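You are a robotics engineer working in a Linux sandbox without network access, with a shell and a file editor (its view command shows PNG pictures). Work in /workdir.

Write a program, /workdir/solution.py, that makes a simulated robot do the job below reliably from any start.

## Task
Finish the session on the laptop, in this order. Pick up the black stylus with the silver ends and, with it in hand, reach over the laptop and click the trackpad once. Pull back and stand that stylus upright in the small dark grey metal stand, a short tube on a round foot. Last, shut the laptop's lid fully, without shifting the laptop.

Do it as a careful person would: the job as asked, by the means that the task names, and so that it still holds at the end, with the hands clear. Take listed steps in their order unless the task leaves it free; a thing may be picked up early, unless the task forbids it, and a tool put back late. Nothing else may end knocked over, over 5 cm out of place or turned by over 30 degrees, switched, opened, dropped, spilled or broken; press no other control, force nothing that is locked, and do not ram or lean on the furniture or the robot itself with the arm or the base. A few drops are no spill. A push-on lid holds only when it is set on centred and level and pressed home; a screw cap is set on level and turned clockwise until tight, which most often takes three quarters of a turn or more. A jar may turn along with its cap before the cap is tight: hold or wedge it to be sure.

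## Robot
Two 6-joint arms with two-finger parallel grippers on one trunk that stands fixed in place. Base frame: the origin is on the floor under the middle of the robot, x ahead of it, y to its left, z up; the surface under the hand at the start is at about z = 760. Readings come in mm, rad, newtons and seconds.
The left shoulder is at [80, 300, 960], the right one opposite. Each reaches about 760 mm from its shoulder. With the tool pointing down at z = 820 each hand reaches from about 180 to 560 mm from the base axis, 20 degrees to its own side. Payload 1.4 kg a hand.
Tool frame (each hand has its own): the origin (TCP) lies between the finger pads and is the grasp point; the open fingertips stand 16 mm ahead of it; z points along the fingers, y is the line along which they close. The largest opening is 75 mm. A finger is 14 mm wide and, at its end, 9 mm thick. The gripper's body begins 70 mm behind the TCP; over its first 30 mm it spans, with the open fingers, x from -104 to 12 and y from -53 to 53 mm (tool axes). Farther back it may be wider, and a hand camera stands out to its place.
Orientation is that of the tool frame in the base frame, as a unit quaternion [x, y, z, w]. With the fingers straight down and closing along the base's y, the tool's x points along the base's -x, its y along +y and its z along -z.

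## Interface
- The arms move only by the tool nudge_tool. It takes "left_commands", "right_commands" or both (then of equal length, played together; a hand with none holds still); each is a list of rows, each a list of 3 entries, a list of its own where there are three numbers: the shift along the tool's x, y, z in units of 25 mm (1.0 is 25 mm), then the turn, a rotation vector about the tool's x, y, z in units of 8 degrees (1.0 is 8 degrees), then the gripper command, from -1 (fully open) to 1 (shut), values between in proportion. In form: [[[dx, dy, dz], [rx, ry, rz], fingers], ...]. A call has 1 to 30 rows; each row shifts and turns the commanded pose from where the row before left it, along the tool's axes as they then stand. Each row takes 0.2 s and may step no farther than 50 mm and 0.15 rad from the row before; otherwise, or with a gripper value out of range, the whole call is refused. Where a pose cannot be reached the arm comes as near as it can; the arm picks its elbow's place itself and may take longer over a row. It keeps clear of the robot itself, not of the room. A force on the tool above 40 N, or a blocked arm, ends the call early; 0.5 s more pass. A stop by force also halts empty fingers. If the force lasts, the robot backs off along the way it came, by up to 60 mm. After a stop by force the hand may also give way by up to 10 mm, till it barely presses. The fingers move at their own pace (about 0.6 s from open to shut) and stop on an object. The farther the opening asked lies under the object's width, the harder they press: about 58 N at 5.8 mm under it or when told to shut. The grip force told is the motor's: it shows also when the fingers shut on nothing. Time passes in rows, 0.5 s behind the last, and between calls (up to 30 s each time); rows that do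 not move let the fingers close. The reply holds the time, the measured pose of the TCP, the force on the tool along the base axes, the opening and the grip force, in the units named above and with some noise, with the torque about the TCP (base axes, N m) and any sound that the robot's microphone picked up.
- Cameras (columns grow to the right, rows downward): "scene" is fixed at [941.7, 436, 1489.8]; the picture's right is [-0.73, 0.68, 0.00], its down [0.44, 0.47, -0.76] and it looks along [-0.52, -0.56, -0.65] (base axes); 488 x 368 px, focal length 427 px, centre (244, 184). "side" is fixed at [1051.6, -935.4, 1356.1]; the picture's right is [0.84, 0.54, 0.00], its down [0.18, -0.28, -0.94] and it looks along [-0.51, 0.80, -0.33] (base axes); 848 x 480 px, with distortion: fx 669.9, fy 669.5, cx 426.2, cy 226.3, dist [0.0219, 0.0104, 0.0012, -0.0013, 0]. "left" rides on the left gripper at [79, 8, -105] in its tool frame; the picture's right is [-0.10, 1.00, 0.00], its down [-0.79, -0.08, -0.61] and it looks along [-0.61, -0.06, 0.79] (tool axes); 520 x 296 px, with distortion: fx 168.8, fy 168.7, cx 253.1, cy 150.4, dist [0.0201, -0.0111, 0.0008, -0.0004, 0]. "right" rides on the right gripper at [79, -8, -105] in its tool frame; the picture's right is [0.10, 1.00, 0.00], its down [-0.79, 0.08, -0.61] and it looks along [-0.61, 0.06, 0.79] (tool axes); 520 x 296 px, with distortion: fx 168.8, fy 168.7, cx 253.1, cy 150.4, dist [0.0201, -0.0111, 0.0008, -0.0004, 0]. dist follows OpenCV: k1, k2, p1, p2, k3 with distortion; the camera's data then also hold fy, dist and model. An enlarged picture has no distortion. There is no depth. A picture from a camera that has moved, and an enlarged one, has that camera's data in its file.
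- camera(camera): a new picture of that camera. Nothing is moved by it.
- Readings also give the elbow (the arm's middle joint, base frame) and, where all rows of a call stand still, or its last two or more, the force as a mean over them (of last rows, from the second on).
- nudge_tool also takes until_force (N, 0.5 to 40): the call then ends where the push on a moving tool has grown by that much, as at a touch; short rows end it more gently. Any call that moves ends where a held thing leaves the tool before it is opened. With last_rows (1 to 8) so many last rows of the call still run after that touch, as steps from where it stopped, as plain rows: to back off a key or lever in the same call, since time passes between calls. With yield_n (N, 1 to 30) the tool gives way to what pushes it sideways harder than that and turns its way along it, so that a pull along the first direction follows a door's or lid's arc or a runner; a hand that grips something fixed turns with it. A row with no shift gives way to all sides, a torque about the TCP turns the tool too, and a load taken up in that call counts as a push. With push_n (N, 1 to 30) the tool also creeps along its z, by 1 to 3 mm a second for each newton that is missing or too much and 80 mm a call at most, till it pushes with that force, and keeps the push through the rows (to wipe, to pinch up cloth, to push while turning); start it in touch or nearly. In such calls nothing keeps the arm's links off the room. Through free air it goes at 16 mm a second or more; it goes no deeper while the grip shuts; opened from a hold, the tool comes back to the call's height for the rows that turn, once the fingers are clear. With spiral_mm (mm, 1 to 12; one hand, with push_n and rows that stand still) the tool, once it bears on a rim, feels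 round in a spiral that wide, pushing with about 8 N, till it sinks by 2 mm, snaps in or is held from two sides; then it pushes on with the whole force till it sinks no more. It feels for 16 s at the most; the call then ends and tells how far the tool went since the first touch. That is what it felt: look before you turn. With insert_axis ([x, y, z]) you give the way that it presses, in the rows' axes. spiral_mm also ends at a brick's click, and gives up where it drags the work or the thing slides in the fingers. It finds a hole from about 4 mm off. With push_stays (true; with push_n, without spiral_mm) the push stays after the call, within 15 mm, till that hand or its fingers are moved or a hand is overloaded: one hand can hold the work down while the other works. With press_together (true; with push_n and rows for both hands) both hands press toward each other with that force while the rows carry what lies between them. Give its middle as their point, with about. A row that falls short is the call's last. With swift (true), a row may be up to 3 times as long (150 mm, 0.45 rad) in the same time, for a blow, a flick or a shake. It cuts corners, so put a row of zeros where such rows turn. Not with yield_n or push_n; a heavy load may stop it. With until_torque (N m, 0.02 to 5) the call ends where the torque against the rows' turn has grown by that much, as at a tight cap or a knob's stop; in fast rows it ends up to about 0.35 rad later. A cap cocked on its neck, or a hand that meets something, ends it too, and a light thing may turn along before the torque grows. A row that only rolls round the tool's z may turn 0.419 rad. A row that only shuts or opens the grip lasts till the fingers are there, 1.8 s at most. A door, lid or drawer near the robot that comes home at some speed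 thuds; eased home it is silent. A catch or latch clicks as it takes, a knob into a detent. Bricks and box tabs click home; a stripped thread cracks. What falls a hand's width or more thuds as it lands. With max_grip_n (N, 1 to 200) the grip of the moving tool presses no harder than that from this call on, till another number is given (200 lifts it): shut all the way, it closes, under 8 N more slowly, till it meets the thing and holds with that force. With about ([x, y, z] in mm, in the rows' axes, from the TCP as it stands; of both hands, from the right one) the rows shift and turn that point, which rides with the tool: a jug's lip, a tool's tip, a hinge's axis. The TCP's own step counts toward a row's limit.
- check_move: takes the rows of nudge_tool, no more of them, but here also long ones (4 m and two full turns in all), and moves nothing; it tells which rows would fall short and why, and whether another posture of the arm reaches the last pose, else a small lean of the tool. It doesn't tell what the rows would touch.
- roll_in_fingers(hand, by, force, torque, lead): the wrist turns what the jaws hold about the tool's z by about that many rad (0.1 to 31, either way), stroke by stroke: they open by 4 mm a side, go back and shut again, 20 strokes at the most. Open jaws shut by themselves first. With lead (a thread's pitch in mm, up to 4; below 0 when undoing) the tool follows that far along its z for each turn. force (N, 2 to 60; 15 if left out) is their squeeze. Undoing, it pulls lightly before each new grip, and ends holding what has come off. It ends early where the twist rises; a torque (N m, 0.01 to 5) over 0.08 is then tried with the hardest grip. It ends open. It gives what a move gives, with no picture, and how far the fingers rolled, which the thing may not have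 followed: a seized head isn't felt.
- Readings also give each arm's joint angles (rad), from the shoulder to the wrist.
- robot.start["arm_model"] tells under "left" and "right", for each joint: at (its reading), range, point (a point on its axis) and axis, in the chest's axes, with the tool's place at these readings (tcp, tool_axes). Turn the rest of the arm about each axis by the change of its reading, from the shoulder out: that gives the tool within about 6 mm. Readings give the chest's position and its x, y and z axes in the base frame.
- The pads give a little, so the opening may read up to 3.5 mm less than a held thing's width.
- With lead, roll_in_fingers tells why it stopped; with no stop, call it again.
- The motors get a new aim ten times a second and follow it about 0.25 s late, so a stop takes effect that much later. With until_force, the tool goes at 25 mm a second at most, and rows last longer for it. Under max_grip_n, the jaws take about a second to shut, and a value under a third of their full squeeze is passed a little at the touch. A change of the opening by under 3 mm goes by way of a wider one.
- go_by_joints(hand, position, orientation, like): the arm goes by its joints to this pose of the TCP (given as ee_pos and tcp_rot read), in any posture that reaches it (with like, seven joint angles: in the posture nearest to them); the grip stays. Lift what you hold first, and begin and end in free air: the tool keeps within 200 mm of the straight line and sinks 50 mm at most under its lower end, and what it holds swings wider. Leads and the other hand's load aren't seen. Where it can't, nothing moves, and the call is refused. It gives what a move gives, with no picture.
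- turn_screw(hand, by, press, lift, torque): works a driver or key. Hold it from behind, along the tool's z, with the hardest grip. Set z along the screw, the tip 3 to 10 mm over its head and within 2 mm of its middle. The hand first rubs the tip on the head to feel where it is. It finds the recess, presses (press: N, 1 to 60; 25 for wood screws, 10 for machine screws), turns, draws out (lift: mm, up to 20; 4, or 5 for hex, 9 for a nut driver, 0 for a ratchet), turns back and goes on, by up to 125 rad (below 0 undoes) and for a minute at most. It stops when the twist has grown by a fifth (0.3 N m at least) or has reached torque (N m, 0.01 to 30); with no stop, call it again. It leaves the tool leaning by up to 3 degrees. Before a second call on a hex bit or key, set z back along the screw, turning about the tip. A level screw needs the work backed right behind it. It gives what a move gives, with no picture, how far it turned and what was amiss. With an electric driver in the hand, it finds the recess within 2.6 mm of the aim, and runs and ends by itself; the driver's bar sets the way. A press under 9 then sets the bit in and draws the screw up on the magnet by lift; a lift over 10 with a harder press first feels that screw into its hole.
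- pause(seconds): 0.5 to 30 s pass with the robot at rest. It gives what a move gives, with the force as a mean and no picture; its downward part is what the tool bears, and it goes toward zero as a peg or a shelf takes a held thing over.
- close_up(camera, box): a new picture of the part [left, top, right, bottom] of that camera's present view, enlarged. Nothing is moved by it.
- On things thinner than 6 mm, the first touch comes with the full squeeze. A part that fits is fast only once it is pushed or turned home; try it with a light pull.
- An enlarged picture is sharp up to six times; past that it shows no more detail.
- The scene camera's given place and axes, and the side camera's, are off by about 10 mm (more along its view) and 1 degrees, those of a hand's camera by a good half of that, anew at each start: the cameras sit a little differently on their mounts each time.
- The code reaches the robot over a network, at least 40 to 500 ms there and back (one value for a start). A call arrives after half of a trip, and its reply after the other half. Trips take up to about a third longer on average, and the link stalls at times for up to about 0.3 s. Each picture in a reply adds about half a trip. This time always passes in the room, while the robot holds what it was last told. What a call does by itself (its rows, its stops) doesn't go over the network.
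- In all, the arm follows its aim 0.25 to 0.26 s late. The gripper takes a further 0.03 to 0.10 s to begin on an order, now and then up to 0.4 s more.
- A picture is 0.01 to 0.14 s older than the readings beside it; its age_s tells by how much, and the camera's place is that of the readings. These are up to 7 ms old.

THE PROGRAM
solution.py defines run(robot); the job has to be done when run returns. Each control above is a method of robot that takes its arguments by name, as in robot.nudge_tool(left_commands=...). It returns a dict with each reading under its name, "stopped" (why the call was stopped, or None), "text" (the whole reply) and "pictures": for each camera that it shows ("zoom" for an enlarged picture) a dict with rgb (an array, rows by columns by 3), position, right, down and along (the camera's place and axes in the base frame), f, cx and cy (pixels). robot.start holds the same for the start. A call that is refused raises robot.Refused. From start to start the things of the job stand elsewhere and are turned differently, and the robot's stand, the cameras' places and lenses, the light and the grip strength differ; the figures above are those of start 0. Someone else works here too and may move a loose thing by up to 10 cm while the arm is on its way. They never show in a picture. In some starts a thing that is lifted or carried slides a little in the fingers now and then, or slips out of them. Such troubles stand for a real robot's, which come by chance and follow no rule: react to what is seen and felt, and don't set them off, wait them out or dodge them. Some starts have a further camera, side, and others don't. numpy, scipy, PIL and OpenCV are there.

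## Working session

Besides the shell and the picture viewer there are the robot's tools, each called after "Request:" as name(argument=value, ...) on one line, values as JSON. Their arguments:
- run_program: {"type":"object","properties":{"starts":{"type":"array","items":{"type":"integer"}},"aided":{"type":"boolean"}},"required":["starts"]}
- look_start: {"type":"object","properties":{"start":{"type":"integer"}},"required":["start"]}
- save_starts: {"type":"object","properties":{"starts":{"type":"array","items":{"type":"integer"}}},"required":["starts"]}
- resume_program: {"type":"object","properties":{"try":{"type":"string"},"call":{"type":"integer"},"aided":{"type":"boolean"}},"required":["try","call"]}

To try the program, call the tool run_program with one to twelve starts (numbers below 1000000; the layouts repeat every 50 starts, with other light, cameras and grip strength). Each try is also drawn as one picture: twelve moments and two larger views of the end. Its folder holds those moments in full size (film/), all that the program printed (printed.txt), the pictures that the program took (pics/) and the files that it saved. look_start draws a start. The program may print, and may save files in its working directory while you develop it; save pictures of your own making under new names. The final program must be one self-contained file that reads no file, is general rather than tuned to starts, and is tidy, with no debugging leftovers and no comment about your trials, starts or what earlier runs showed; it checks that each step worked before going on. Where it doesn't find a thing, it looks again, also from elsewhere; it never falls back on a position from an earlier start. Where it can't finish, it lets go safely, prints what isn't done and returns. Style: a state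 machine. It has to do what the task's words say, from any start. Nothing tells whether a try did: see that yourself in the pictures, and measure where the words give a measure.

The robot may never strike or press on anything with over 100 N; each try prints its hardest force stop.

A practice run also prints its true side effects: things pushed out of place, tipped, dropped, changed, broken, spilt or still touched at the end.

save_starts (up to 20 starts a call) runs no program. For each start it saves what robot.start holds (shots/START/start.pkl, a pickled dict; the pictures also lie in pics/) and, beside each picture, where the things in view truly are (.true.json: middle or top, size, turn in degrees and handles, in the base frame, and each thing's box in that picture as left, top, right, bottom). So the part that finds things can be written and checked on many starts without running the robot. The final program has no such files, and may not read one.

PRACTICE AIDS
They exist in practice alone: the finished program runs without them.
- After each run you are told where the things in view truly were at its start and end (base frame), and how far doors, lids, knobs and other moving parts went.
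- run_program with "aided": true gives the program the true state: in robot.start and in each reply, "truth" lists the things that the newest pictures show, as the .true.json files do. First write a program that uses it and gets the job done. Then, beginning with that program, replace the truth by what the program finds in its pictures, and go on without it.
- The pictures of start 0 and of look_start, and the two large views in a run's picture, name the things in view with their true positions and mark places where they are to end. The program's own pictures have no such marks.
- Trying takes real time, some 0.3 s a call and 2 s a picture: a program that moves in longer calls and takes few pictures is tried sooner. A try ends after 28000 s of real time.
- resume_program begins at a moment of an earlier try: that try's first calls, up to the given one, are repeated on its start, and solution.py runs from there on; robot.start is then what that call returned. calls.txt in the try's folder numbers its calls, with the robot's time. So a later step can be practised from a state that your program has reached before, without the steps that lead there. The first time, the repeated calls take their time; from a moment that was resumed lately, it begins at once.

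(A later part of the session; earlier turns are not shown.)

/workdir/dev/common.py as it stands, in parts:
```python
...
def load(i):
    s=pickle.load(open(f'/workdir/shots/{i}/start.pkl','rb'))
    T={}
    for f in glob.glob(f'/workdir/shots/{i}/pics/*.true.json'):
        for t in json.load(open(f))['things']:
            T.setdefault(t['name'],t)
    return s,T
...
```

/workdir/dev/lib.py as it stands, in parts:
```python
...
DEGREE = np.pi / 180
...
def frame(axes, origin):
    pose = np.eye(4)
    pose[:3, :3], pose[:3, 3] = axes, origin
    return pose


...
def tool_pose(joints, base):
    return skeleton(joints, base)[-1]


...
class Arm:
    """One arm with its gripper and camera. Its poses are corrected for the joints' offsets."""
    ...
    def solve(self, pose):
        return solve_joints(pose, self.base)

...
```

```bash
cd /workdir; cat src/6_job.py src/9_dev.py
```

```text
# ---------------------------------------------------------------- the job

# Left-hand viewpoints over the table as (TCP, yaw, pitch in degrees); the right hand's are mirrored.
VIEWPOINTS = [((330, 230, 1020), -0.35, 50), ((340, 230, 1000), -0.3, 82), ((400, 360, 1010), -0.3, 66),
              ((300, 110, 1010), -0.1, 66), ((290, 330, 1010), 0.1, 88), ((300, 40, 1030), -0.4, 80)]
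CLICK_FORCES, LID_FORCE, LID_PRESS = (4.5, 6.5), 1.2, 6.0
VISITS = 8


def viewpoints(arm):
    side = np.sign(arm.base[1])
    return [frame(pointing(side * yaw, pitch * DEGREE), np.array(place) * [1, side, 1])
            for place, yaw, pitch in VIEWPOINTS]


def stylus_box(stylus, margin, length=STYLUS_LENGTH):
    return apply(stylus, corners((-margin, margin), (-margin, margin), (-margin, length + margin)))


def stand_box(stand, margin):
    reach = (-FOOT_RADIUS - margin, FOOT_RADIUS + margin)
    return apply(stand, corners(reach, reach, (0, STAND_HEIGHT + margin)))


class Job:
    """The state machine. Each state does one step, checks it, and returns the next state."""

    def __init__(self, robot):
        self.left, self.right = Arm(robot, "left"), Arm(robot, "right")
        self.desk = Desk()
        self.held = None  # the stylus's pose in the left tool
        self.fit_for_work = False
        self.clicked = self.stowed = self.shut = False

    def run(self):
        state, visits = self.prepare, Counter()
        while state is not None and visits[state] < VISITS:
            visits[state] += 1
            trace(self, "STATE", state.__name__)  # DEV
            try:
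                state = state()
            except Setback as setback:
                print(f"{state.__name__}: {setback}")
                state = self.recover
        self.finish()

    def next_step(self):
        """The state that follows from what is done and what is known."""
        if self.desk.laptop is None:
            return self.locate_laptop
        if self.stowed:
            return None if self.shut else self.shut_lid
        if self.desk.stand is None or (self.held is None and self.desk.stylus is None):
            return self.search
        if self.held is None:
            return self.pick_up
        if not self.fit_for_work:
            return self.lay_down
        return self.stow if self.clicked else self.click

    # States.

    def prepare(self):
        for arm in (self.right, self.left):
            if not arm.calibrate_mount():
                self.travel(arm, rest_pose(arm))
                arm.calibrate_mount()
            arm.fingers(0)
        self.travel(self.right, rest_pose(self.right))
        return self.next_step()

    def locate_laptop(self):
        self.survey_laptop(self.left)
        return self.next_step()

    def search(self):
        """Looks over the table from one viewpoint after another for what is missing."""
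        arm, desk = self.left, self.desk
        places = grid((200, 830), (-300, 600), 2.5, TABLE)
        places = places[desk.distance(places) > 5]
        poses = viewpoints(arm)
        for pose in sorted(poses[:2], key=lambda pose: np.linalg.norm(pose - arm.pose)) + poses[2:]:
            self.travel(arm, pose)
            view = self.look()
            for guess in stand_guesses(view, places) if desk.stand is None else []:
                desk.stand = desk.stand if desk.stand is not None else self.sight_stand(guess, 10)
            for guess in stylus_guesses(view, places) if self.held is None and desk.stylus is None else []:
                desk.stylus = desk.stylus if desk.stylus is not None else self.sight_stylus(guess, 10)
            if self.next_step() != self.search:
                return self.next_step()
        raise Setback("the stylus or its stand is not to be seen")

    def pick_up(self):
        """Takes the stylus for the work if the arm can, else in whatever way it can be fetched."""
        arm, desk = self.left, self.desk
        tool = choose_hold(arm, desk, WORK_HOLDS)
        self.fit_for_work = tool is not None
        if tool is None:
            tool = choose_hold(arm, desk, FETCH_HOLDS)
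        if tool is None:
            desk.stylus = None
            raise Setback("the stylus lies out of reach")
        planned = desk.stylus
        for height, opening, slack, move in ((65, 60, 22, self.travel), (28, PICK_OPENING, 10, Arm.straight)):
            arm.fingers(opening)
            move(arm, above(desk.stylus @ tool, height))
            desk.stylus = self.sight_stylus(desk.stylus, slack)
            if desk.stylus is None:
                raise Setback("the stylus is not where it was")
            if np.abs(stylus_box(desk.stylus, 0) - stylus_box(planned, 0)).max() > 25:
                return self.pick_up
        grasp = desk.stylus @ tool
        self.touch_down(grasp)
        arm.fingers(0)
        self.held = inverse(tool)
        self.check_grip()
        arm.straight(above(grasp, 65))
        self.check_grip()
        if self.fit_for_work:
            self.fit_for_work = self.measure_held()
        return self.next_step()

    def lay_down(self):
        """Lays the stylus where it can be taken up with the hold that the work needs."""
        arm, desk = self.left, self.desk
        tool = inverse(self.held)
        spot = choose_spot(arm, desk, tool)
        if spot is None:
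            raise Setback("there is no free spot for the stylus")
        self.travel(arm, above(spot @ tool, 50))
        self.check_grip()
        self.touch_down(spot @ tool)
        self.held, desk.stylus = None, spot
        arm.fingers(PICK_OPENING)
        arm.straight(above(spot @ tool, 70))
        return self.next_step()

    def click(self):
        arm, desk = self.left, self.desk
        pad = apply(desk.laptop, TRACKPAD)
        yaw = choose_heading(arm, desk, self.held, pad, 50)
        if yaw is None:
            raise Setback("the trackpad is out of reach")
        self.travel(arm, upright(self.held, pad + 45 * UP, yaw))
        self.measure_held()
        fit = fit_laptop(self.look(), desk.laptop, desk.opened, 0.01)
        if fit is None:
            desk.laptop = None
            raise Setback("the laptop is not where it was")
        trace(self, "laptop", fit.pose, fit.support)  # DEV
        pad, tip = apply(fit.pose, TRACKPAD), self.held[:3, 3]
        arm.settle(upright(self.held, pad + 14 * UP, yaw), 3, tip, 3)
        trace(self, "tip", pad)  # DEV
        # One slow, steady push: a quick touch can bounce and click twice.
        over, touching = arm.joints, arm.solve(upright(self.held, pad, yaw))
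        clicks = arm.clicks
        try:
            for force in CLICK_FORCES:
                if arm.clicks == clicks:
                    arm.follow([touching] * (force == CLICK_FORCES[0])
                               + [touching + arm.deflection(touching, tip, -force * UP)], 1.5, loaded=True)
                    trace(self, "press", force)  # DEV
        finally:
            self.clicked = arm.clicks > clicks
        arm.follow([touching, over], 6)
        arm.straight(shifted(arm.pose, 45 * UP))
        if not self.clicked:
            raise Setback("no click was heard")
        return self.next_step()

    def stow(self):
        """Brings the tip over the stand's mouth by eye, lowers the stylus in and lets go."""
        arm, desk = self.left, self.desk
        yaw = self.approach_stand()
        arm.straight(self.over_mouth(32, yaw))
        for height, slack in ((16, 12), (7, 6), (7, 4), (7, 4), (7, 4), (7, 4)):
            arm.settle(self.over_mouth(height, yaw), 1.2 if height < 10 else 4, self.held[:3, 3])
            self.measure_held()
            stand = self.sight_mouth(slack)
            if stand is None:
                raise Setback("the stand is not where it was")
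            desk.stand = stand
            miss = apply(arm.pose, self.held[:3, 3]) - apply(stand, (STAND_HEIGHT + 7) * UP)
            trace(self, "miss", miss)  # DEV
            if np.hypot(*miss[:2]) < 1.5 and abs(miss[2]) < 4:
                break
        else:
            raise Setback("the tip does not come to rest over the mouth")
        trace(self, "scene", yaw)  # DEV
        for height in (2, -3, -9, -17, -27, -37):
            arm.straight(self.over_mouth(height, yaw), 4)
            lag = apply(arm.pose, self.held[:3, 3]) - apply(desk.stand, (STAND_HEIGHT + height) * UP)
            trace(self, "lag", lag)  # DEV
            if lag[2] > 7:
                raise Setback("the stylus does not go in")
        self.look()  # DEV
        self.held = desk.stylus = None
        arm.fingers(PICK_OPENING)
        arm.straight(shifted(arm.pose, 30 * UP - 60 * heading(yaw)))
        desk.stand_top = STAND_FLOOR + STYLUS_LENGTH
        return self.check_standing

    def check_standing(self):
        arm, desk = self.left, self.desk
        arm.fingers(WIDE_OPEN)
        for pose in stand_viewpoints(arm, desk):
            self.travel(arm, pose)
            view = self.look(stand_box(desk.stand, 8).tolist() + stylus_box(desk.stand, 16).tolist())
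            if stands_in(view, desk.stand):
                self.stowed = True
                self.travel(arm, rest_pose(arm))
                return self.next_step()
        desk.stand_top = STAND_HEIGHT
        raise Setback("the stylus is not seen standing in the stand")

    def shut_lid(self):
        """Hooks the fingers over the lid's edge, draws it down along its arc and presses it home."""
        arm, desk = self.right, self.desk
        self.survey_laptop(arm)
        start = hook(arm, desk, desk.opened + 0.03, 45)
        self.travel(arm, shifted(start, -130 * heading(yaw_of(start[:3, 2])) + 20 * UP))
        arm.straight(shifted(start, 10 * UP))
        arm.settle(hook(arm, desk, desk.opened + 0.03), 5, FINGERTIP * UP, 2)
        trace(self, "lid")  # DEV
        path = []
        for opened in np.linspace(desk.opened, 0, 25):
            pose = hook(arm, desk, opened)
            closing = -(desk.laptop @ lid_frame(opened))[:3, 2]
            # While the fingers lie flatter than the lid, they bear down on its edge and drag it.
            push = pose[:3, 0] / max(pose[:3, 0] @ closing, 0.4) if pose[:3, 2] @ closing < 0 else closing
            joints = arm.solve(pose)
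            path.append(joints + arm.deflection(joints, FINGERTIP * UP, LID_FORCE * push))
        for k in range(0, 21, 3):  # DEV
            arm.follow(path[k:k + 3], 8, loaded=True)  # DEV
            trace(self, "lid", np.linspace(desk.opened, 0, 25)[k + 2] / DEGREE)  # DEV
        arm.follow(path[-4:] + [joints + arm.deflection(joints, FINGERTIP * UP, -LID_PRESS * UP)], 3, loaded=True)
        trace(self, "lid", 0, pose[:3, 3])  # DEV
        arm.follow([joints], 6)
        arm.straight(shifted(arm.pose, 100 * UP))
        return self.check_lid

    def check_lid(self):
        arm, desk = self.right, self.desk
        arm.follow([arm.solve(rest_pose(arm))], 25)
        for pose in viewpoints(arm)[:3]:
            self.travel(arm, pose)
            view = arm.look(apply(desk.laptop, 1.15 * corners(*zip(*DECK_BOX))))
            fit = Fit([view], lid_outline, desk.laptop, [4, 4, 3, 0.006, 0.006, 0.01, 0.1], (16, 10, 6, 4, 3))
            trace(self, "laptop", fit.pose, fit.support, fit.seen, fit.angle / DEGREE, (fit.pose - desk.laptop)[:3, 3])  # DEV
        self.shut = True
        return self.next_step()

    def recover(self):
        """Lifts the working hand off whatever it met and sees whether it still holds the stylus."""
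        arm = self.right if self.stowed else self.left
        if self.held is not None and not self.gripping():
            self.held = self.desk.stylus = None
        if arm.pose[2, 3] < TABLE + 200:
            arm.straight(shifted(arm.pose, 60 * UP))
        return self.next_step()

    def finish(self):
        """Lays down what is still held, takes the hands clear and tells what is left undone."""
        steps = [self.lay_down] if self.held is not None else []
        steps += [lambda arm=arm: self.travel(arm, rest_pose(arm)) for arm in (self.left, self.right)]
        for step in steps:
            try:
                step()
            except Setback as setback:
                print(f"finish: {setback}")
        undone = [text for text, done in (("the trackpad is not clicked", self.clicked),
                                          ("the stylus is not in its stand", self.stowed),
                                          ("the lid is not shut", self.shut)) if not done]
        print("Not done: " + "; ".join(undone) if undone else "Done.")

    # Moves.

    def travel(self, arm, target):
        load = [self.held[:3, 3], apply(self.held, STYLUS_LENGTH * UP)] if arm is self.left and self.held is not None else []
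        arm.follow(route(arm, self.desk, target, load), 25)

    def touch_down(self, grasp):
        """Lowers the left hand to a grasp, where its fingertips just meet the table."""
        arm = self.left
        arm.settle(above(grasp, 13), 2.0, PINCH * UP, 3)
        arm.straight(shifted(grasp, 4 * UP), 6)
        while arm.pose[2, 3] > grasp[2, 3] - 8:
            height = arm.pose[2, 3] - grasp[2, 3]
            arm.straight(shifted(grasp, (height - 4) * UP), 3)
            trace(self, "down", arm.pose[:3, 3] - grasp[:3, 3])  # DEV
            if arm.pose[2, 3] - grasp[2, 3] > height - 1.3 and height < 8 or arm.force[2] > 12:
                break

    def over_mouth(self, height, yaw):
        return upright(self.held, apply(self.desk.stand, (STAND_HEIGHT + height) * UP), yaw)

    def approach_stand(self):
        """Comes near the stand with the stylus upright and sights it; returns the hand's heading."""
        arm, desk = self.left, self.desk
        planned = desk.stand
        yaw = choose_heading(arm, desk, self.held, apply(planned, STAND_FLOOR * UP), 70)
        if yaw is None:
            raise Setback("the stand is out of reach")
        options = [(abs(back - 90) / 200, shifted(self.over_mouth(40, yaw), aside * heading(yaw + np.pi / 2) - back * heading(yaw)))
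                   for back in (90, 60) for aside in (38, -38)]
        self.travel(arm, easiest(options, lambda pose: comfort(arm, desk, [pose], arm.opening), -np.inf))
        self.check_grip()
        desk.stand = self.sight_stand(planned, 22)
        if desk.stand is None:
            raise Setback("the stand is not where it was")
        return yaw

    # Checks and measurements.

    def gripping(self):
        return 4.0 < self.left.opening < 14.0

    def check_grip(self):
        if not self.gripping():
            raise Setback("the stylus is not between the fingers")

    def look(self, points=None):
        """A view of the left camera in which the held stylus counts as being in the way."""
        view = self.left.look(points)
        if self.held is not None:
            view.hide(stylus_box(self.left.pose @ self.held, STYLUS_RADIUS + 1.5))
        return view

    def survey_laptop(self, arm):
        """Sights the laptop from two viewpoints, which also calibrates that arm's joints."""
        sightings = []
        for pose in viewpoints(arm):
            self.travel(arm, pose)
            fit = find_laptop(arm.look())
            if fit:
                lid = apply(fit.pose @ lid_frame(fit.angle), corners(*zip(*LID_BOX)))
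                view = arm.look(np.vstack([lid, apply(fit.pose, corners(*zip(*DECK_BOX)))]))
                fit = fit_laptop(view, fit.pose, fit.angle, 0.05, (6, 4, 2.5, 1.5))
            if fit:
                trace(self, "laptop", fit.pose, fit.support, fit.seen, fit.angle / DEGREE)  # DEV
                sightings.append((arm.read_joints, inverse(view.pose) @ fit.pose))
                self.desk.laptop, self.desk.opened = arm.calibrate_joints(sightings), fit.angle
                trace(self, "laptop", self.desk.laptop, arm.offsets / DEGREE)  # DEV
            if len(sightings) == 2:
                break
        if not sightings:
            raise Setback("the laptop is not to be seen")

    def sight_stylus(self, guess, slack):
        fit = fit_lying_stylus(self.look(stylus_box(guess, slack + 10)), guess, slack)
        trace(self, "stylus", fit and fit.pose, fit and fit.support)  # DEV
        return fit and lying_stylus(middle_of(fit.pose), yaw_of(fit.pose[:3, 2]))

    def sight_stand(self, guess, slack):
        fit = fit_stand(self.look(stand_box(guess, slack)), guess, slack)
        trace(self, "stand", fit and fit.pose, fit and fit.support)  # DEV
        return fit and frame(np.eye(3), apply(fit.pose, STAND_HEIGHT * UP) - STAND_HEIGHT * UP)

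    def sight_mouth(self, slack):
        guess = self.desk.stand
        view = self.look(apply(guess, corners((-16, 16), (-16, 16), (STAND_HEIGHT - 18, STAND_HEIGHT + 6))))
        fit = Fit([view], stand_outline, slide_onto(view, stand_outline, guess, slack, gap=0.8),
                  [5, 5, 5, 0.02, 0.02, 1e-4], (2, 1.5, 1, 0.7, 0.5), pivot=STAND_HEIGHT * UP)
        trace(self, "stand", fit.pose, fit.support, fit.seen)  # DEV
        return frame(np.eye(3), apply(fit.pose, STAND_HEIGHT * UP) - STAND_HEIGHT * UP) if fit.good(0.6, 0.35) else None

    def measure_held(self):
        """Measures how the stylus sits in the fingers; tells whether it was seen."""
        self.check_grip()
        arm = self.left
        view = arm.look(stylus_box(arm.pose @ self.held, 9, 45))
        guess = slide_onto(view, held_outline, arm.pose @ self.held, 10)
        pivot = (apply(inverse(self.held), PINCH * UP) @ UP) * UP
        fit = Fit([view], held_outline, guess, [1.5, 3, 6, 0.03, 0.08, 1e-4], (3, 2, 1.2, 0.8, 0.5), pivot=pivot)
        if fit.good(0.5, 0.6):
            self.held = inverse(arm.pose) @ fit.pose
        trace(self, "held", fit.support, fit.seen)  # DEV
        return fit.good(0.5, 0.6)


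def run(robot):
    Job(robot).run()


# ---- development tracing
import pickle, traceback, time
TRUTH = {}
class Tap:
    def __init__(s, robot):
        s.r, s.start, s.Refused, s.n, s.log, s.job = robot, robot.start, robot.Refused, 0, [], None
        s.moves = []; s.out = open('trace.txt', 'w'); s.eat(robot.start)
    def eat(s, r):
        s.last = r if 'clock' in r else s.last
        for t in r.get('truth', []):
            if 'key' not in t['name']: TRUTH.setdefault(t['name'], {}).update(t)
    def __getattr__(s, name):
        def call(**k):
            r = getattr(s.r, name)(**k); s.n += 1; s.eat(r)
            extra = [l for l in r['text'].split('\n') if not l.startswith(('left', 'right', 'chest', 'clock', 'truth', 'stop'))]
            if name == 'nudge_tool' and (extra or r['stopped']): s.say('   TEXT', r['stopped'], ' | '.join(extra)[:300])
            if name in ('camera', 'close_up'):
                j = s.job; a = j.right if k['camera'] == 'right' else j.left
                s.log.append(dict(n=s.n, cam=k['camera'], pic=list(r['pictures'].values())[0], state=getattr(s, 'state', ''),
                    T=a.pose, mount=a.mount, open=a.opening, held=j.held, desk=dict(vars(j.desk)), offsets=a.offsets, joints=a.joints,
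                    truth={k: dict(v) for k, v in TRUTH.items()}))
            return r
        return call
    def say(s, *a):
        def f(v):
            if isinstance(v, np.ndarray): return '[' + ' '.join('%.1f' % x for x in v.ravel()) + ']'
            return '%.2f' % v if isinstance(v, (float, np.floating)) else str(v)
        print(s.n, 'p%d' % (len(s.log) - 1), *map(f, a), file=s.out, flush=True)
def true_stylus():
    t = TRUTH.get('stylus')
    if not t: return np.zeros(3), UP
    tl, yw = t['tilt'] * DEGREE, t['yaw'] * DEGREE
    return np.array(t['centre'], float), np.cos(tl) * heading(yw) + np.sin(tl) * UP
def trace(job, tag, *v):
    job = TAP.job; L, R, say = job.left, job.right, TAP.say
    c, ax = true_stylus(); sd = TRUTH.get('stylus stand', {}); top = np.array([*sd.get('top', sd.get('centre', [0, 0]))[:2], 810.])
    if tag == 'STATE': TAP.state = v[0]; say('==', v[0], 't=%.0f' % TAP.last.get('clock', 0))
    elif tag == 'laptop' and v[0] is not None:
        p = TRUTH.get('laptop lid', {}).get('pivot', [0, 0, 0]); say(tag, 'err', v[0][:3, 3] - [p[0], p[1], 760], 'rot', turn_of(v[0][:3, :3]) / DEGREE, *v[1:])
    elif tag == 'stylus' and v[0] is not None:
        say(tag, middle_of(v[0]), 'err', middle_of(v[0]) - c, 'yaw', (yaw_of(v[0][:3, 2]) - yaw_of(ax)) / DEGREE, 'tilt', np.arcsin(v[0][2, 2]) / DEGREE, *v[1:])
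    elif tag == 'stand' and v[0] is not None:
        say(tag, 'err', apply(v[0], 50 * UP) - top, 'rot', turn_of(v[0][:3, :3]) / DEGREE, *v[1:])
    elif tag == 'held':
        w = L.pose @ job.held
        say(tag, 'tip', job.held[:3, 3], 'lean', np.arctan2(-job.held[2, 2], -job.held[0, 2]) / DEGREE, 'err', middle_of(w) - c, 'axis err', (w[:3, 2] - ax) / DEGREE, *v)
    elif tag in ('tip', 'press'):
        say(tag, *v, 'tip', apply(L.pose, job.held[:3, 3]), 'true', c - 61 * ax, 'F', L.force, 'pad', TRUTH.get('trackpad', {}).get('now'), 'dq', (L.aim - L.read_joints) / DEGREE)
    elif tag in ('miss', 'lag'):
        say(tag, *v, 'true', c - 61 * ax - top, 'axis', ax / DEGREE, 'stand', top, 'F', L.force)
    elif tag == 'lid':
        t = TRUTH.get('laptop lid', {}); say(tag, *v, 'at', R.pose[:3, 3], 'F', R.force, 'true', t.get('now'), t.get('pivot'))
    elif tag == 'moved': TAP.moves.append(v)
    elif tag == 'scene':
        for cam in ('scene', 'side'):
            if cam not in TAP.start['pictures']: continue
            w = View(TAP.start['pictures'][cam]); half = w.size / 12 * (1.3 if cam == 'scene' else 1); u = np.clip(w.project(top + 5 * UP), half, w.size - half)
            view = View(TAP.close_up(camera=cam, box=np.round(np.r_[u - half, u + half]).astype(int).tolist())['pictures']['zoom'])
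            g = on_table(*top[:2]); f = Fit([view], stand_outline, slide_onto(view, stand_outline, g, 45), [8, 8, 8, .005, .005, 1e-4], (3, 2, 1.5, 1, .7), pivot=UP * 50)
            exp = shifted(L.pose @ job.held, apply(f.pose, 50 * UP) - apply(job.desk.stand, 50 * UP))
            h = Fit([view], held_outline, exp, [4, 4, 4, .03, .03, 1e-4], (5, 3, 2, 1.2, .8), pivot=15 * UP)
            right = unit(np.cross(top - view.eye, UP)); d = (h.pose[:3, 3] - exp[:3, 3]) @ right; c = right @ heading(v[0])
            say('cross', cam, 'depth err %.2f' % (-d / c), 'cos %.2f' % c, f.support, h.support)
    elif tag == 'down': say(tag, *v, 'F', L.force, 'z', L.pose[2, 3])
    else: say(tag, *v)
def run(robot):
    global TAP
    TAP = Tap(robot)
    try:
        TAP.job = Job(TAP); TAP.job.run()
    except Exception:
        print(traceback.format_exc()[-900:])
    finally:
        for l in TAP.log: l['pic'] = dict(l['pic'])
        pickle.dump(TAP.moves, open('moves.pkl', 'wb'))
        pickle.dump(TAP.log, open('log.pkl', 'wb'))
```

```bash
cd /workdir; ls runs | tail -12; ls dev; tail -60 solution.py; ls runs/$(ls runs | tail -1)
```

```text
004_start11
004_start2
005_start19
005_start5
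006_start19
007_start2
008_start2
009_start2
010_start0
010_start1
010_start12
011_start0
cal2.py
cal3.py
cal_laptop.py
common.py
core.py
exp1.py
head.py
lib.py
mock.py
plan_test.py
sheet.py
vision.py
            if len(sightings) == 2:
                break
        if not sightings:
            raise Setback("the laptop is not to be seen")

    def sight_stylus(self, guess, slack):
        fit = fit_lying_stylus(self.look(stylus_box(guess, slack + 10)), guess, slack)
        trace(self, "stylus", fit and fit.pose, fit and fit.support)  # DEV
        return fit and lying_stylus(middle_of(fit.pose), yaw_of(fit.pose[:3, 2]))

    def sight_stand(self, guess, slack):
        fit = fit_stand(self.look(stand_box(guess, slack)), guess, slack)
        trace(self, "stand", fit and fit.pose, fit and fit.support)  # DEV
        return fit and frame(np.eye(3), apply(fit.pose, STAND_HEIGHT * UP) - STAND_HEIGHT * UP)

    def sight_mouth(self, slack):
        guess = self.desk.stand
        view = self.look(apply(guess, corners((-16, 16), (-16, 16), (STAND_HEIGHT - 18, STAND_HEIGHT + 6))))
        fit = Fit([view], stand_outline, slide_onto(view, stand_outline, guess, slack, gap=0.8),
                  [5, 5, 5, 0.02, 0.02, 1e-4], (2, 1.5, 1, 0.7, 0.5), pivot=STAND_HEIGHT * UP)
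        trace(self, "stand", fit.pose, fit.support, fit.seen)  # DEV
        return frame(np.eye(3), apply(fit.pose, STAND_HEIGHT * UP) - STAND_HEIGHT * UP) if fit.good(0.6, 0.35) else None

    def measure_held(self):
        """Measures how the stylus sits in the fingers; tells whether it was seen."""
        self.check_grip()
        arm = self.left
        view = arm.look(stylus_box(arm.pose @ self.held, 9, 45))
        guess = slide_onto(view, held_outline, arm.pose @ self.held, 10)
        pivot = (apply(inverse(self.held), PINCH * UP) @ UP) * UP
        fit = Fit([view], held_outline, guess, [1.5, 3, 6, 0.03, 0.08, 1e-4], (3, 2, 1.2, 0.8, 0.5), pivot=pivot)
        if fit.good(0.5, 0.6):
            self.held = inverse(arm.pose) @ fit.pose
        trace(self, "held", fit.support, fit.seen)  # DEV
        return fit.good(0.5, 0.6)


def run(robot):
    Job(robot).run()
def trace(*a): pass
def run(robot):
    import pickle
    log=[]
    class W:
        start=robot.start
        def nudge_tool(s,**k):
            s.r=robot.nudge_tool(**k);return s.r
    w=W();a=Arm(w,'left');a.fingers(0)
    P=frame(pointing(0.0,23*DEGREE),[720,300,900])
    a.follow([a.solve(P)],25)
    def note(t,r=None):
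        r=r or w.r;log.append((t,a.aim.copy(),np.array(r['left_joint angles']),np.array(r['left_ee_pos']),np.array(r['left_tcp_rot']),np.array(r['left_contact_force']),r['clock']))
    note('start')
    for k in range(3): note('pause',robot.pause(seconds=0.5))
    for z in list(range(4,41,4))+list(range(36,-21,-4)):
        a.follow([a.solve(shifted(P,z*UP))],2,True);note('z%d'%z)
    for k in range(3): note('pause',robot.pause(seconds=0.5))
    for sp in (6,6,6,2,2,2):
        a.follow([a.solve(shifted(P,20*UP))],10,True);a.follow([a.solve(shifted(P,-20*UP))],sp,True);note('s%d'%sp);note('pause',robot.pause(seconds=0.5))
    pickle.dump(log,open('log.pkl','wb'))
calls.txt
film
film.png
log.pkl
pics
printed.txt
solution.py
```

```bash
cd /workdir/dev; cat > /tmp/an.py <<'E'
import pickle,sys
sys.path.insert(0,'/workdir/dev')
from lib import *
np.set_printoptions(precision=2,suppress=True,linewidth=200)
log=pickle.load(open('/workdir/runs/011_start0/log.pkl','rb'))
st=pickle.load(open('/workdir/shots/0/start.pkl','rb'))
class R: start=st
a=Arm(R,'left');print(a.base)
for t,aim,q,p,quat,F,c in log:
    P=frame(Rotation.from_quat(quat).as_matrix(),p)
    qi=a.solve(P); qm=q[[0,1,3,4,5,6]]-[0,0,0,0,np.pi/2,0]
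    print(t.ljust(6),'ik-read',(qi-qm)/DEGREE,'aim-read',(aim-qm)/DEGREE,'fk(read)-p',tool_pose(qm,a.base)[:3,3]-p,'p-fk(aim)',p-tool_pose(aim,a.base)[:3,3])
E
python3 /tmp/an.py | head -52
```

```text
[ 60.1 299.9 960. ]
start  ik-read [ 0.33 -0.    0.08 -0.13  0.06 -0.07] aim-read [ 0.33 -0.    0.08 -0.13  0.06 -0.07] fk(read)-p [-0.   -3.94  0.08] p-fk(aim) [ 0. -0. -0.]
pause  ik-read [ 0.33 -0.01  0.07 -0.11 -0.    0.03] aim-read [ 0.33 -0.    0.08 -0.13  0.06 -0.07] fk(read)-p [-0.   -3.84 -0.02] p-fk(aim) [ 0.  -0.1  0.1]
pause  ik-read [ 0.33  0.01  0.03 -0.09 -0.    0.03] aim-read [ 0.33 -0.    0.08 -0.13  0.06 -0.07] fk(read)-p [-0.1  -3.84 -0.02] p-fk(aim) [ 0.1 -0.1  0.1]
pause  ik-read [ 0.28  0.01  0.03 -0.09 -0.    0.03] aim-read [ 0.27 -0.    0.08 -0.13  0.06 -0.07] fk(read)-p [-0.1  -3.18 -0.02] p-fk(aim) [ 0.1 -0.1  0.1]
z4     ik-read [-0.03 -0.04  0.09 -0.11  0.06 -0.04] aim-read [ 0.01  0.05  0.07  0.23 -0.14  0.  ] fk(read)-p [ 0.08  0.17 -0.14] p-fk(aim) [0.8 0.1 2.1]
z8     ik-read [ 0.04 -0.06  0.11 -0.08 -0.17  0.02] aim-read [ 0.01 -0.3   0.27  0.73 -0.14  0.  ] fk(read)-p [ 0.19 -0.03 -0.09] p-fk(aim) [2.3 0.3 1.4]
z12    ik-read [ 0.    0.02 -0.04  0.   -0.13  0.  ] aim-read [ 0.01 -0.54  0.06  0.78 -0.14  0.  ] fk(read)-p [-0.12  0.37 -0.08] p-fk(aim) [ 1.7 -0.1 -2.7]
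z16    ik-read [-0.02 -0.05  0.07 -0.01 -0.11 -0.01] aim-read [ 0.01 -0.87  0.11  0.77 -0.14  0.  ] fk(read)-p [ 0.22  0.57 -0.04] p-fk(aim) [ 1.3 -0.3 -6.1]
z20    ik-read [ 0.01 -0.04  0.06 -0.13 -0.02  0.  ] aim-read [ 0.01 -1.2   0.03  0.89 -0.02  0.  ] fk(read)-p [-0.12 -0.07 -0.48] p-fk(aim) [ 1.4  0.  -9.5]
z24    ik-read [-0.01  0.01  0.04 -0.1  -0.   -0.  ] aim-read [ 0.01 -1.4   0.05  0.79 -0.02  0.  ] fk(read)-p [-0.07  0.13  0.04] p-fk(aim) [  1.1  -0.2 -12.5]
z28    ik-read [ 0.03 -0.02 -0.    0.06 -0.19  0.04] aim-read [ 0.01 -1.71 -0.18  1.09 -0.02  0.  ] fk(read)-p [ 0.13  0.23 -0.05] p-fk(aim) [  0.6  -0.3 -16.5]
z32    ik-read [-0.17  0.05 -0.03  0.06 -0.03  0.07] aim-read [-0.1  -1.89  0.15  0.89 -0.02  0.  ] fk(read)-p [0.07 1.96 0.53] p-fk(aim) [  1.4  -0.7 -17.3]
z36    ik-read [ 0.    0.04 -0.08  0.09 -0.17  0.04] aim-read [ 0.01 -2.    0.    0.81 -0.02  0.  ] fk(read)-p [-0.05  0.43  0.13] p-fk(aim) [  0.8  -0.5 -19.6]
z40    ik-read [ 0.   -0.    0.03 -0.06 -0.07  0.1 ] aim-read [ 0.01 -1.99  0.07  0.9  -0.02  0.  ] fk(read)-p [-0.03  0.13 -0.  ] p-fk(aim) [  1.4  -0.2 -18.5]
z36    ik-read [-0.12 -0.03  0.07 -0.13 -0.06  0.09] aim-read [-0.1  -1.77  0.52  0.17 -0.02  0.  ] fk(read)-p [-0.08  1.56 -0.24] p-fk(aim) [  1.4  -0.3 -14.9]
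z32    ik-read [-0.13  0.04  0.05 -0.09 -0.15  0.03] aim-read [-0.1  -1.49  0.95 -0.14 -0.02  0.  ] fk(read)-p [-0.01  1.96  0.47] p-fk(aim) [  2.3  -0.7 -10.2]
z28    ik-read [-0.13  0.06 -0.01  0.05 -0.15  0.03] aim-read [-0.1  -1.19  1.14 -0.11 -0.02  0.  ] fk(read)-p [0.11 1.96 0.74] p-fk(aim) [ 3.1 -0.7 -5.6]
z24    ik-read [-0.2   0.    0.02 -0.02  0.    0.06] aim-read [-0.1  -1.    1.14 -0.24 -0.02  0.  ] fk(read)-p [0.   2.26 0.08] p-fk(aim) [ 3.  -1.  -3.3]
z20    ik-read [-0.14  0.05 -0.07  0.1  -0.14  0.02] aim-read [-0.1  -0.68  1.24 -0.31 -0.02  0.  ] fk(read)-p [0.02 2.06 0.41] p-fk(aim) [ 3.4 -0.8  0.4]
z16    ik-read [-0.22 -0.07  0.15 -0.06 -0.09  0.05] aim-read [-0.1  -0.47  1.31 -0.31 -0.14  0.  ] fk(read)-p [0.37 2.79 0.16] p-fk(aim) [ 3.5 -1.2  3.6]
z12    ik-read [-0.18 -0.03 -0.08  0.09 -0.11  0.01] aim-read [-0.1  -0.13  0.92 -0.14 -0.02  0.  ] fk(read)-p [-0.13  2.36 -0.63] p-fk(aim) [ 3.2 -1.1  5.7]
z8     ik-read [-0.19  0.    0.09 -0.11 -0.22  0.  ] aim-read [-0.1  -0.07  1.19 -0.3  -0.14  0.  ] fk(read)-p [0.11 2.79 0.36] p-fk(aim) [ 3.7 -1.2  6.9]
z4     ik-read [-0.2  -0.03  0.04 -0.13 -0.21 -0.  ] aim-read [-0.1  -0.12  1.16 -0.34 -0.14  0.  ] fk(read)-p [-0.18  2.89 -0.54] p-fk(aim) [ 3.8 -1.3  6.9]
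z0     ik-read [-0.23 -0.06  0.09 -0.03 -0.08  0.05] aim-read [-0.1   0.02  1.29 -0.32 -0.14  0.  ] fk(read)-p [ 0.24  2.9  -0.07] p-fk(aim) [ 4.1 -1.3  9. ]
z-4    ik-read [-0.19 -0.06 -0.03  0.06 -0.1   0.  ] aim-read [-0.1  -0.07  1.05 -0.29 -0.02  0.  ] fk(read)-p [-0.03  2.46 -0.72] p-fk(aim) [ 3.5 -1.2  7. ]
z-8    ik-read [-0.18  0.04  0.   -0.07 -0.23  0.01] aim-read [-0.1   0.09  1.03 -0.42 -0.14  0.  ] fk(read)-p [-0.11  2.69  0.17] p-fk(aim) [ 3.4 -1.1  7.2]
z-12   ik-read [-0.24  0.    0.    0.05 -0.07  0.05] aim-read [-0.1   0.2   0.99 -0.15 -0.14  0.  ] fk(read)-p [0.14 2.99 0.25] p-fk(aim) [ 3.8 -1.4  9. ]
z-16   ik-read [-0.17 -0.   -0.16  0.15 -0.03  0.08] aim-read [-0.1   0.08  1.11 -0.38 -0.02  0.  ] fk(read)-p [-0.29  1.96 -0.68] p-fk(aim) [ 4.1 -0.7  8.7]
z-20   ik-read [-0.22 -0.09  0.05  0.03  0.02  0.05] aim-read [-0.1  -0.02  1.16 -0.32 -0.02  0.  ] fk(read)-p [ 0.15  2.46 -0.51] p-fk(aim) [ 3.9 -1.2  7.9]
pause  ik-read [-0.27 -0.1   0.09 -0.12 -0.05  0.04] aim-read [-0.1  -0.02  1.16 -0.44 -0.14  0.  ] fk(read)-p [-0.02  3.19 -0.82] p-fk(aim) [ 3.8 -1.6  7.8]
pause  ik-read [-0.27 -0.09  0.1  -0.14 -0.05  0.04] aim-read [-0.1  -0.02  1.16 -0.44 -0.14  0.  ] fk(read)-p [-0.02  3.19 -0.72] p-fk(aim) [ 3.8 -1.6  7.7]
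pause  ik-read [-0.27 -0.08  0.11 -0.15 -0.05  0.04] aim-read [-0.1  -0.02  1.16 -0.44 -0.14  0.  ] fk(read)-p [-0.02  3.19 -0.62] p-fk(aim) [ 3.8 -1.6  7.6]
s6     ik-read [-0.21 -0.08  0.14 -0.28 -0.2  -0.  ] aim-read [-0.1  -0.02  1.22 -0.44 -0.14  0.  ] fk(read)-p [-0.18  2.99 -0.88] p-fk(aim) [ 4.2 -1.4  8.3]
pause  ik-read [-0.24 -0.05 -0.04  0.02 -0.07  0.05] aim-read [-0.1  -0.02  1.22 -0.44 -0.14  0.  ] fk(read)-p [-0.18  2.99 -0.78] p-fk(aim) [ 4.2 -1.4  8.2]
s6     ik-read [-0.22  0.04  0.    0.   -0.07 -0.01] aim-read [-0.1   0.09  1.22 -0.44 -0.02  0.  ] fk(read)-p [0.07 2.76 0.5 ] p-fk(aim) [ 4.1 -1.5  8.2]
pause  ik-read [-0.22  0.04 -0.   -0.05 -0.19 -0.01] aim-read [-0.1   0.09  1.16 -0.44 -0.14  0.  ] fk(read)-p [-0.07  3.09  0.27] p-fk(aim) [ 4.  -1.5  8. ]
s6     ik-read [-0.22 -0.04  0.02  0.07  0.02  0.05] aim-read [-0.1  -0.02  1.22 -0.32 -0.02  0.  ] fk(read)-p [ 0.18  2.46 -0.07] p-fk(aim) [ 4.1 -1.2  7.9]
pause  ik-read [-0.23 -0.05  0.07 -0.08 -0.08  0.05] aim-read [-0.1  -0.02  1.22 -0.44 -0.14  0.  ] fk(read)-p [ 0.02  2.89 -0.38] p-fk(aim) [ 4.  -1.3  7.8]
s2     ik-read [-0.31 -0.02 -0.14  0.14 -0.16 -0.02] aim-read [-0.16 -0.02  1.16 -0.32 -0.14  0.  ] fk(read)-p [-0.25  4.06 -0.71] p-fk(aim) [ 4.3 -1.8  8.1]
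pause  ik-read [-0.31 -0.01 -0.13  0.13 -0.16 -0.02] aim-read [-0.16 -0.02  1.16 -0.32 -0.14  0.  ] fk(read)-p [-0.25  4.06 -0.61] p-fk(aim) [ 4.3 -1.8  8. ]
s2     ik-read [-0.31 -0.03  0.01  0.12 -0.04 -0.02] aim-read [-0.16 -0.08  1.44 -0.44 -0.02  0.  ] fk(read)-p [0.28 3.73 0.22] p-fk(aim) [ 4.6 -1.8  8.3]
pause  ik-read [-0.34 -0.02  0.02  0.1   0.08  0.03] aim-read [-0.16 -0.08  1.44 -0.44 -0.02  0.  ] fk(read)-p [0.28 3.73 0.32] p-fk(aim) [ 4.6 -1.8  8.2]
s2     ik-read [-0.21 -0.05  0.14 -0.15 -0.08 -0.  ] aim-read [-0.1  -0.08  1.22 -0.21 -0.02  0.  ] fk(read)-p [ 0.17  2.66 -0.01] p-fk(aim) [ 4.3 -1.4  7.6]
pause  ik-read [-0.21 -0.04  0.14 -0.16 -0.08 -0.  ] aim-read [-0.1  -0.08  1.22 -0.21 -0.02  0.  ] fk(read)-p [0.17 2.66 0.09] p-fk(aim) [ 4.3 -1.4  7.5]
```

```bash
cd /workdir; for d in runs/009_start2 runs/010_*; do echo $d; grep -E "cross|held|miss|lag|down" $d/trace.txt | cut -c1-170 | tail -32; done | head -130
```

```text
runs/009_start2
31 p15 down [-0.1 -0.1 4.7] F [-3.1 0.6 4.1] z 777.98
34 p16 held tip [56.9 1.6 38.8] lean 25.36 err [18.9 -10.4 2.7] axis err [0.2 -0.3 -1.0] 0.94 1.00
36 p17 held tip [57.1 1.4 38.0] lean 24.74 err [11.5 -11.4 5.6] axis err [-1.7 2.2 0.1] 0.60 1.00
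48 p20 held tip [57.0 1.4 38.5] lean 24.76 err [17.4 -16.4 2.7] axis err [-2.8 1.0 0.1] 0.87 1.00
49 p21 miss [0.9 2.6 12.1] true [-2.1 5.9 22.1] axis [2.9 -0.8 57.2] stand [666.0 204.0 810.0] F [-5.4 1.6 -0.3]
54 p22 held tip [56.9 1.4 38.9] lean 24.62 err [18.0 -14.1 2.2] axis err [-2.3 0.7 0.1] 0.98 1.00
55 p23 miss [-1.1 -1.4 -2.7] true [-4.1 0.9 7.1] axis [2.9 -0.9 57.2] stand [666.0 204.0 810.0] F [-6.1 0.7 2.0]
60 p24 held tip [56.9 1.4 39.3] lean 24.32 err [19.1 -13.2 3.1] axis err [-2.5 0.8 0.1] 1.00 1.00
61 p25 miss [-0.2 -1.7 -2.4] true [-4.1 0.9 7.1] axis [2.9 -0.8 57.2] stand [666.0 204.0 810.0] F [3.5 -0.9 -1.5]
66 p26 held tip [56.8 1.4 39.5] lean 23.99 err [20.1 -13.7 3.1] axis err [-2.6 0.6 0.1] 1.00 1.00
67 p27 miss [-0.4 0.0 -1.6] true [-4.1 2.9 8.1] axis [2.9 -0.8 57.2] stand [666.0 204.0 810.0] F [4.3 -1.1 -2.1]
68 p27 lag [0.3 -0.0 4.0] true [-3.0 2.6 9.0] axis [1.9 -0.6 57.3] stand [666.0 204.0 810.0] F [2.3 -1.2 -0.4]
69 p27 lag [3.2 -0.3 11.7] true [0.0 2.4 11.0] axis [0.9 -0.4 57.3] stand [666.0 204.0 810.0] F [1.2 -0.9 0.7]
77 p29 held tip [56.8 1.3 39.8] lean 23.70 err [19.3 -16.5 3.0] axis err [-1.7 0.4 0.0] 1.00 1.00
78 p30 miss [1.8 3.2 13.4] true [-2.1 6.6 23.0] axis [1.9 -0.5 57.3] stand [666.0 204.0 810.0] F [-4.3 0.7 1.0]
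81 p31 held tip [56.7 1.3 40.2] lean 23.40 err [20.0 -17.1 2.3] axis err [-1.7 0.4 0.0] 1.00 1.00
82 p32 miss [-0.5 0.1 0.1] true [-5.0 3.7 10.0] axis [1.9 -0.6 57.3] stand [666.0 204.0 810.0] F [1.7 -0.7 2.2]
83 p32 lag [0.2 0.5 0.0] true [-4.0 3.7 5.0] axis [1.9 -0.7 57.3] stand [666.0 204.0 810.0] F [0.7 0.2 2.7]
84 p32 lag [-0.2 0.2 -0.1] true [-5.0 3.7 0.0] axis [1.9 -0.7 57.3] stand [666.0 204.0 810.0] F [0.5 0.0 1.2]
85 p32 lag [1.1 -0.7 2.3] true [-4.0 2.2 -4.0] axis [1.0 -0.2 57.3] stand [666.0 204.0 810.0] F [0.0 0.7 1.0]
86 p32 lag [-0.5 -0.3 -1.7] true [-2.1 2.4 -16.0] axis [2.0 -0.3 57.3] stand [663.0 204.0 810.0] F [-0.4 -0.3 0.8]
87 p32 lag [-2.0 -0.6 -2.2] true [-2.1 2.4 -26.0] axis [2.0 -0.3 57.3] stand [662.0 204.0 810.0] F [-2.3 0.3 1.8]
88 p32 lag [0.7 -1.1 1.2] true [-0.1 2.4 -33.0] axis [2.0 -0.3 57.3] stand [662.0 204.0 810.0] F [-0.5 0.9 2.0]
runs/010_start0
33 p15 down [0.3 -0.3 3.2] F [0.4 0.2 3.0] z 775.89
34 p15 down [0.3 -0.6 2.9] F [3.5 0.4 4.6] z 775.59
36 p15 == lay_down t=39
41 p15 down [-0.4 0.1 1.4] F [0.2 0.9 4.4] z 777.14
42 p15 down [0.0 0.3 1.0] F [-1.1 -0.2 5.8] z 776.74
53 p17 down [0.9 -0.2 5.0] F [1.2 0.9 4.1] z 777.27
56 p18 held tip [58.3 1.5 39.8] lean 25.96 err [-18.6 -9.6 3.6] axis err [1.4 -0.7 -0.9] 0.89 1.00
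58 p19 held tip [58.4 1.4 39.1] lean 25.37 err [-27.0 -10.8 10.1] axis err [-2.3 3.4 0.1] 0.70 1.00
70 p22 held tip [58.5 0.8 39.1] lean 25.21 err [-22.7 -18.5 6.0] axis err [-3.4 1.2 0.1] 0.74 1.00
71 p23 miss [0.2 4.4 6.1] true [-1.9 7.6 15.1] axis [3.7 -1.5 57.2] stand [728.0 62.0 810.0] F [0.7 0.0 0.7]
75 p24 held tip [58.3 0.7 39.8] lean 25.48 err [-22.2 -18.4 5.6] axis err [-4.2 1.6 0.2] 0.83 1.00
76 p25 miss [-1.8 0.6 -5.4] true [-4.9 4.2 4.2] axis [4.6 -2.0 57.1] stand [728.0 62.0 810.0] F [-3.9 1.7 0.9]
80 p26 held tip [58.4 0.8 39.6] lean 24.91 err [-21.7 -18.3 6.9] axis err [-3.4 1.2 0.1] 1.00 1.00
81 p27 miss [0.3 -0.6 -2.4] true [-1.9 2.6 7.1] axis [3.7 -1.5 57.2] stand [728.0 62.0 810.0] F [5.2 -2.2 1.0]
82 p28 cross scene depth err 1.64 cos -0.99 0.66 0.60
83 p29 cross side depth err 2.12 cos 0.78 0.85 0.66
84 p29 lag [-1.6 1.0 -5.7] true [-4.0 2.5 -0.9] axis [3.7 -1.4 57.2] stand [728.0 62.0 810.0] F [-4.5 1.5 -0.3]
85 p29 lag [-1.1 -1.1 0.7] true [-3.1 1.2 1.1] axis [3.8 -1.2 57.2] stand [728.0 62.0 810.0] F [-4.5 2.2 0.9]
86 p29 lag [2.3 -2.7 10.1] true [-0.1 -0.1 4.1] axis [2.9 -0.9 57.2] stand [728.0 62.0 810.0] F [8.6 -3.1 -0.1]
93 p31 held tip [58.4 0.7 39.9] lean 24.71 err [-21.6 -17.9 5.5] axis err [-2.5 1.4 0.1] 1.00 1.00
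94 p32 miss [1.8 3.8 9.5] true [0.1 7.2 19.1] axis [2.8 -1.2 57.2] stand [728.0 62.0 810.0] F [0.5 0.2 1.9]
96 p33 held tip [58.4 0.7 40.0] lean 24.39 err [-21.6 -19.1 5.4] axis err [-2.3 1.4 0.1] 1.00 1.00
97 p34 miss [0.1 0.4 0.7] true [-1.7 4.6 10.1] axis [2.6 -1.5 57.2] stand [728.0 62.0 810.0] F [-0.6 0.7 1.5]
98 p35 cross scene depth err 2.75 cos -1.00 0.68 0.77
99 p36 cross side depth err 2.88 cos 0.68 0.85 0.70
100 p36 lag [-1.1 0.0 -0.8] true [-2.8 3.4 4.1] axis [2.7 -1.4 57.2] stand [728.0 62.0 810.0] F [-0.8 0.3 0.9]
101 p36 lag [0.5 -0.5 1.4] true [-1.8 3.5 1.1] axis [2.6 -1.5 57.2] stand [728.0 62.0 810.0] F [-1.9 1.5 1.8]
102 p36 lag [0.7 0.2 0.2] true [-1.8 3.5 -5.9] axis [2.6 -1.5 57.2] stand [728.0 62.0 810.0] F [5.1 -1.3 0.7]
103 p36 lag [0.2 -1.3 1.0] true [-1.8 2.6 -13.9] axis [2.6 -1.5 57.2] stand [728.0 62.0 810.0] F [0.6 -0.7 1.7]
104 p36 lag [-0.9 -0.1 -2.7] true [-1.7 3.7 -26.9] axis [2.5 -1.6 57.2] stand [727.0 62.0 810.0] F [-4.0 0.8 1.0]
105 p36 lag [0.3 -0.8 -0.2] true [-0.7 2.7 -33.9] axis [2.5 -1.6 57.2] stand [727.0 62.0 810.0] F [-3.4 2.5 2.5]
runs/010_start1
27 p11 down [-0.3 0.3 6.1] F [2.4 2.1 3.9] z 776.26
30 p12 held tip [58.0 1.8 40.4] lean 26.72 err [4.5 -3.1 1.6] axis err [0.5 -0.1 -0.0] 0.77 1.00
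32 p13 held tip [58.0 1.7 40.0] lean 26.41 err [2.3 -3.2 1.7] axis err [-2.6 2.8 0.1] 0.60 1.00
44 p16 held tip [58.2 1.1 39.6] lean 25.95 err [3.3 -6.9 0.6] axis err [-4.1 -0.2 0.2] 0.70 1.00
45 p17 miss [1.2 3.5 9.8] true [-1.3 6.6 19.2] axis [5.0 -0.6 57.1] stand [649.0 261.0 810.0] F [0.1 0.1 2.0]
48 p18 held tip [58.1 1.2 39.9] lean 26.03 err [3.7 -5.7 0.1] axis err [-3.8 -0.3 0.1] 0.70 1.00
49 p19 miss [-0.2 -0.8 0.7] true [-2.2 1.8 9.1] axis [4.0 0.2 57.2] stand [649.0 261.0 810.0] F [1.4 -0.2 1.1]
50 p20 cross scene depth err -0.38 cos 1.00 0.88 0.55
51 p21 cross side depth err 1.34 cos -0.74 0.90 0.70
52 p21 lag [-0.8 -1.2 -2.0] true [-3.2 1.6 2.1] axis [4.0 0.4 57.2] stand [649.0 261.0 810.0] F [1.0 0.3 2.4]
53 p21 lag [-0.5 -1.5 -0.5] true [-2.2 1.6 -0.9] axis [4.0 0.4 57.2] stand [649.0 261.0 810.0] F [-2.1 -0.7 2.5]
54 p21 lag [0.3 -0.6 1.3] true [-1.2 1.6 -5.9] axis [4.0 0.4 57.2] stand [649.0 261.0 810.0] F [0.4 -0.4 2.2]
55 p21 lag [0.2 0.4 0.0] true [-1.2 1.6 -14.9] axis [4.0 0.4 57.2] stand [649.0 261.0 810.0] F [-0.7 0.2 2.0]
56 p21 lag [0.4 -0.3 -0.3] true [-1.3 2.0 -24.9] axis [4.0 0.0 57.2] stand [649.0 261.0 810.0] F [-3.3 -0.2 2.5]
57 p21 lag [-0.1 0.5 0.3] true [-2.2 0.6 -33.9] axis [4.0 0.3 57.2] stand [649.0 261.0 810.0] F [-0.5 0.4 2.6]
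runs/010_start12
29 p12 down [-0.4 -1.2 4.0] F [0.1 -0.8 2.2] z 772.62
30 p12 down [-0.5 -1.3 3.5] F [-4.8 0.1 3.9] z 772.16
32 p12 == lay_down t=38
37 p12 down [-0.3 -0.1 -0.6] F [0.2 -0.3 0.6] z 775.20
38 p12 down [0.3 0.4 -3.2] F [2.3 1.1 3.4] z 772.55
39 p12 down [0.3 -0.1 -3.5] F [1.7 0.9 4.4] z 772.25
52 p14 down [1.0 0.8 6.5] F [-1.2 0.6 3.2] z 774.45
55 p15 held tip [59.0 1.4 41.1] lean 26.94 err [-10.4 -1.1 0.5] axis err [-0.1 0.1 -0.7] 0.70 1.00
57 p16 held tip [59.0 1.4 41.1] lean 26.94 err [-13.0 -1.3 2.3] axis err [-2.8 3.9 0.1] 0.46 1.00
70 p19 held tip [58.9 1.4 40.9] lean 26.67 err [-11.7 -2.0 0.5] axis err [-3.5 1.4 0.1] 0.64 1.00
71 p20 miss [2.7 3.3 10.4] true [1.1 5.7 19.1] axis [3.7 -1.6 57.2] stand [552.0 175.0 810.0] F [0.9 0.1 2.8]
75 p21 held tip [59.0 1.4 40.9] lean 26.48 err [-11.0 0.4 -0.3] axis err [-3.8 1.6 0.1] 0.64 1.00
76 p22 miss [0.3 -4.1 1.1] true [-1.9 -1.4 10.1] axis [3.7 -1.5 57.2] stand [552.0 175.0 810.0] F [0.8 -0.1 3.4]
78 p23 held tip [58.9 1.4 41.0] lean 26.54 err [-11.0 -0.4 -0.1] axis err [-3.6 1.6 0.1] 0.62 1.00
79 p24 miss [0.1 0.7 -1.2] true [-1.9 3.7 8.1] axis [3.7 -1.6 57.2] stand [552.0 175.0 810.0] F [-0.6 -0.4 3.4]
80 p25 cross scene depth err 0.84 cos -0.83 0.87 0.56
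81 p26 cross side depth err 1.90 cos -0.85 0.74 0.85
82 p26 lag [-1.3 1.2 -1.5] true [-2.9 3.7 4.1] axis [3.7 -1.6 57.2] stand [552.0 175.0 810.0] F [-1.5 0.1 2.8]
83 p26 lag [-1.0 -1.0 -0.9] true [-1.9 3.6 -0.9] axis [3.7 -1.5 57.2] stand [552.0 175.0 810.0] F [0.2 0.6 1.5]
84 p26 lag [0.1 -0.0 1.3] true [-0.9 3.6 -4.9] axis [3.7 -1.5 57.2] stand [552.0 175.0 810.0] F [0.0 0.2 3.5]
85 p26 lag [0.6 -0.2 0.7] true [-0.9 2.6 -12.9] axis [3.7 -1.5 57.2] stand [552.0 175.0 810.0] F [0.3 -1.0 1.6]
86 p26 lag [0.1 -0.9 -1.2] true [-0.9 2.6 -24.9] axis [3.7 -1.5 57.2] stand [552.0 175.0 810.0] F [0.6 0.5 2.8]
87 p26 lag [-0.0 -0.3 0.4] true [-0.9 2.6 -33.9] axis [3.7 -1.5 57.2] stand [552.0 175.0 810.0] F [1.9 0.2 0.8]
```

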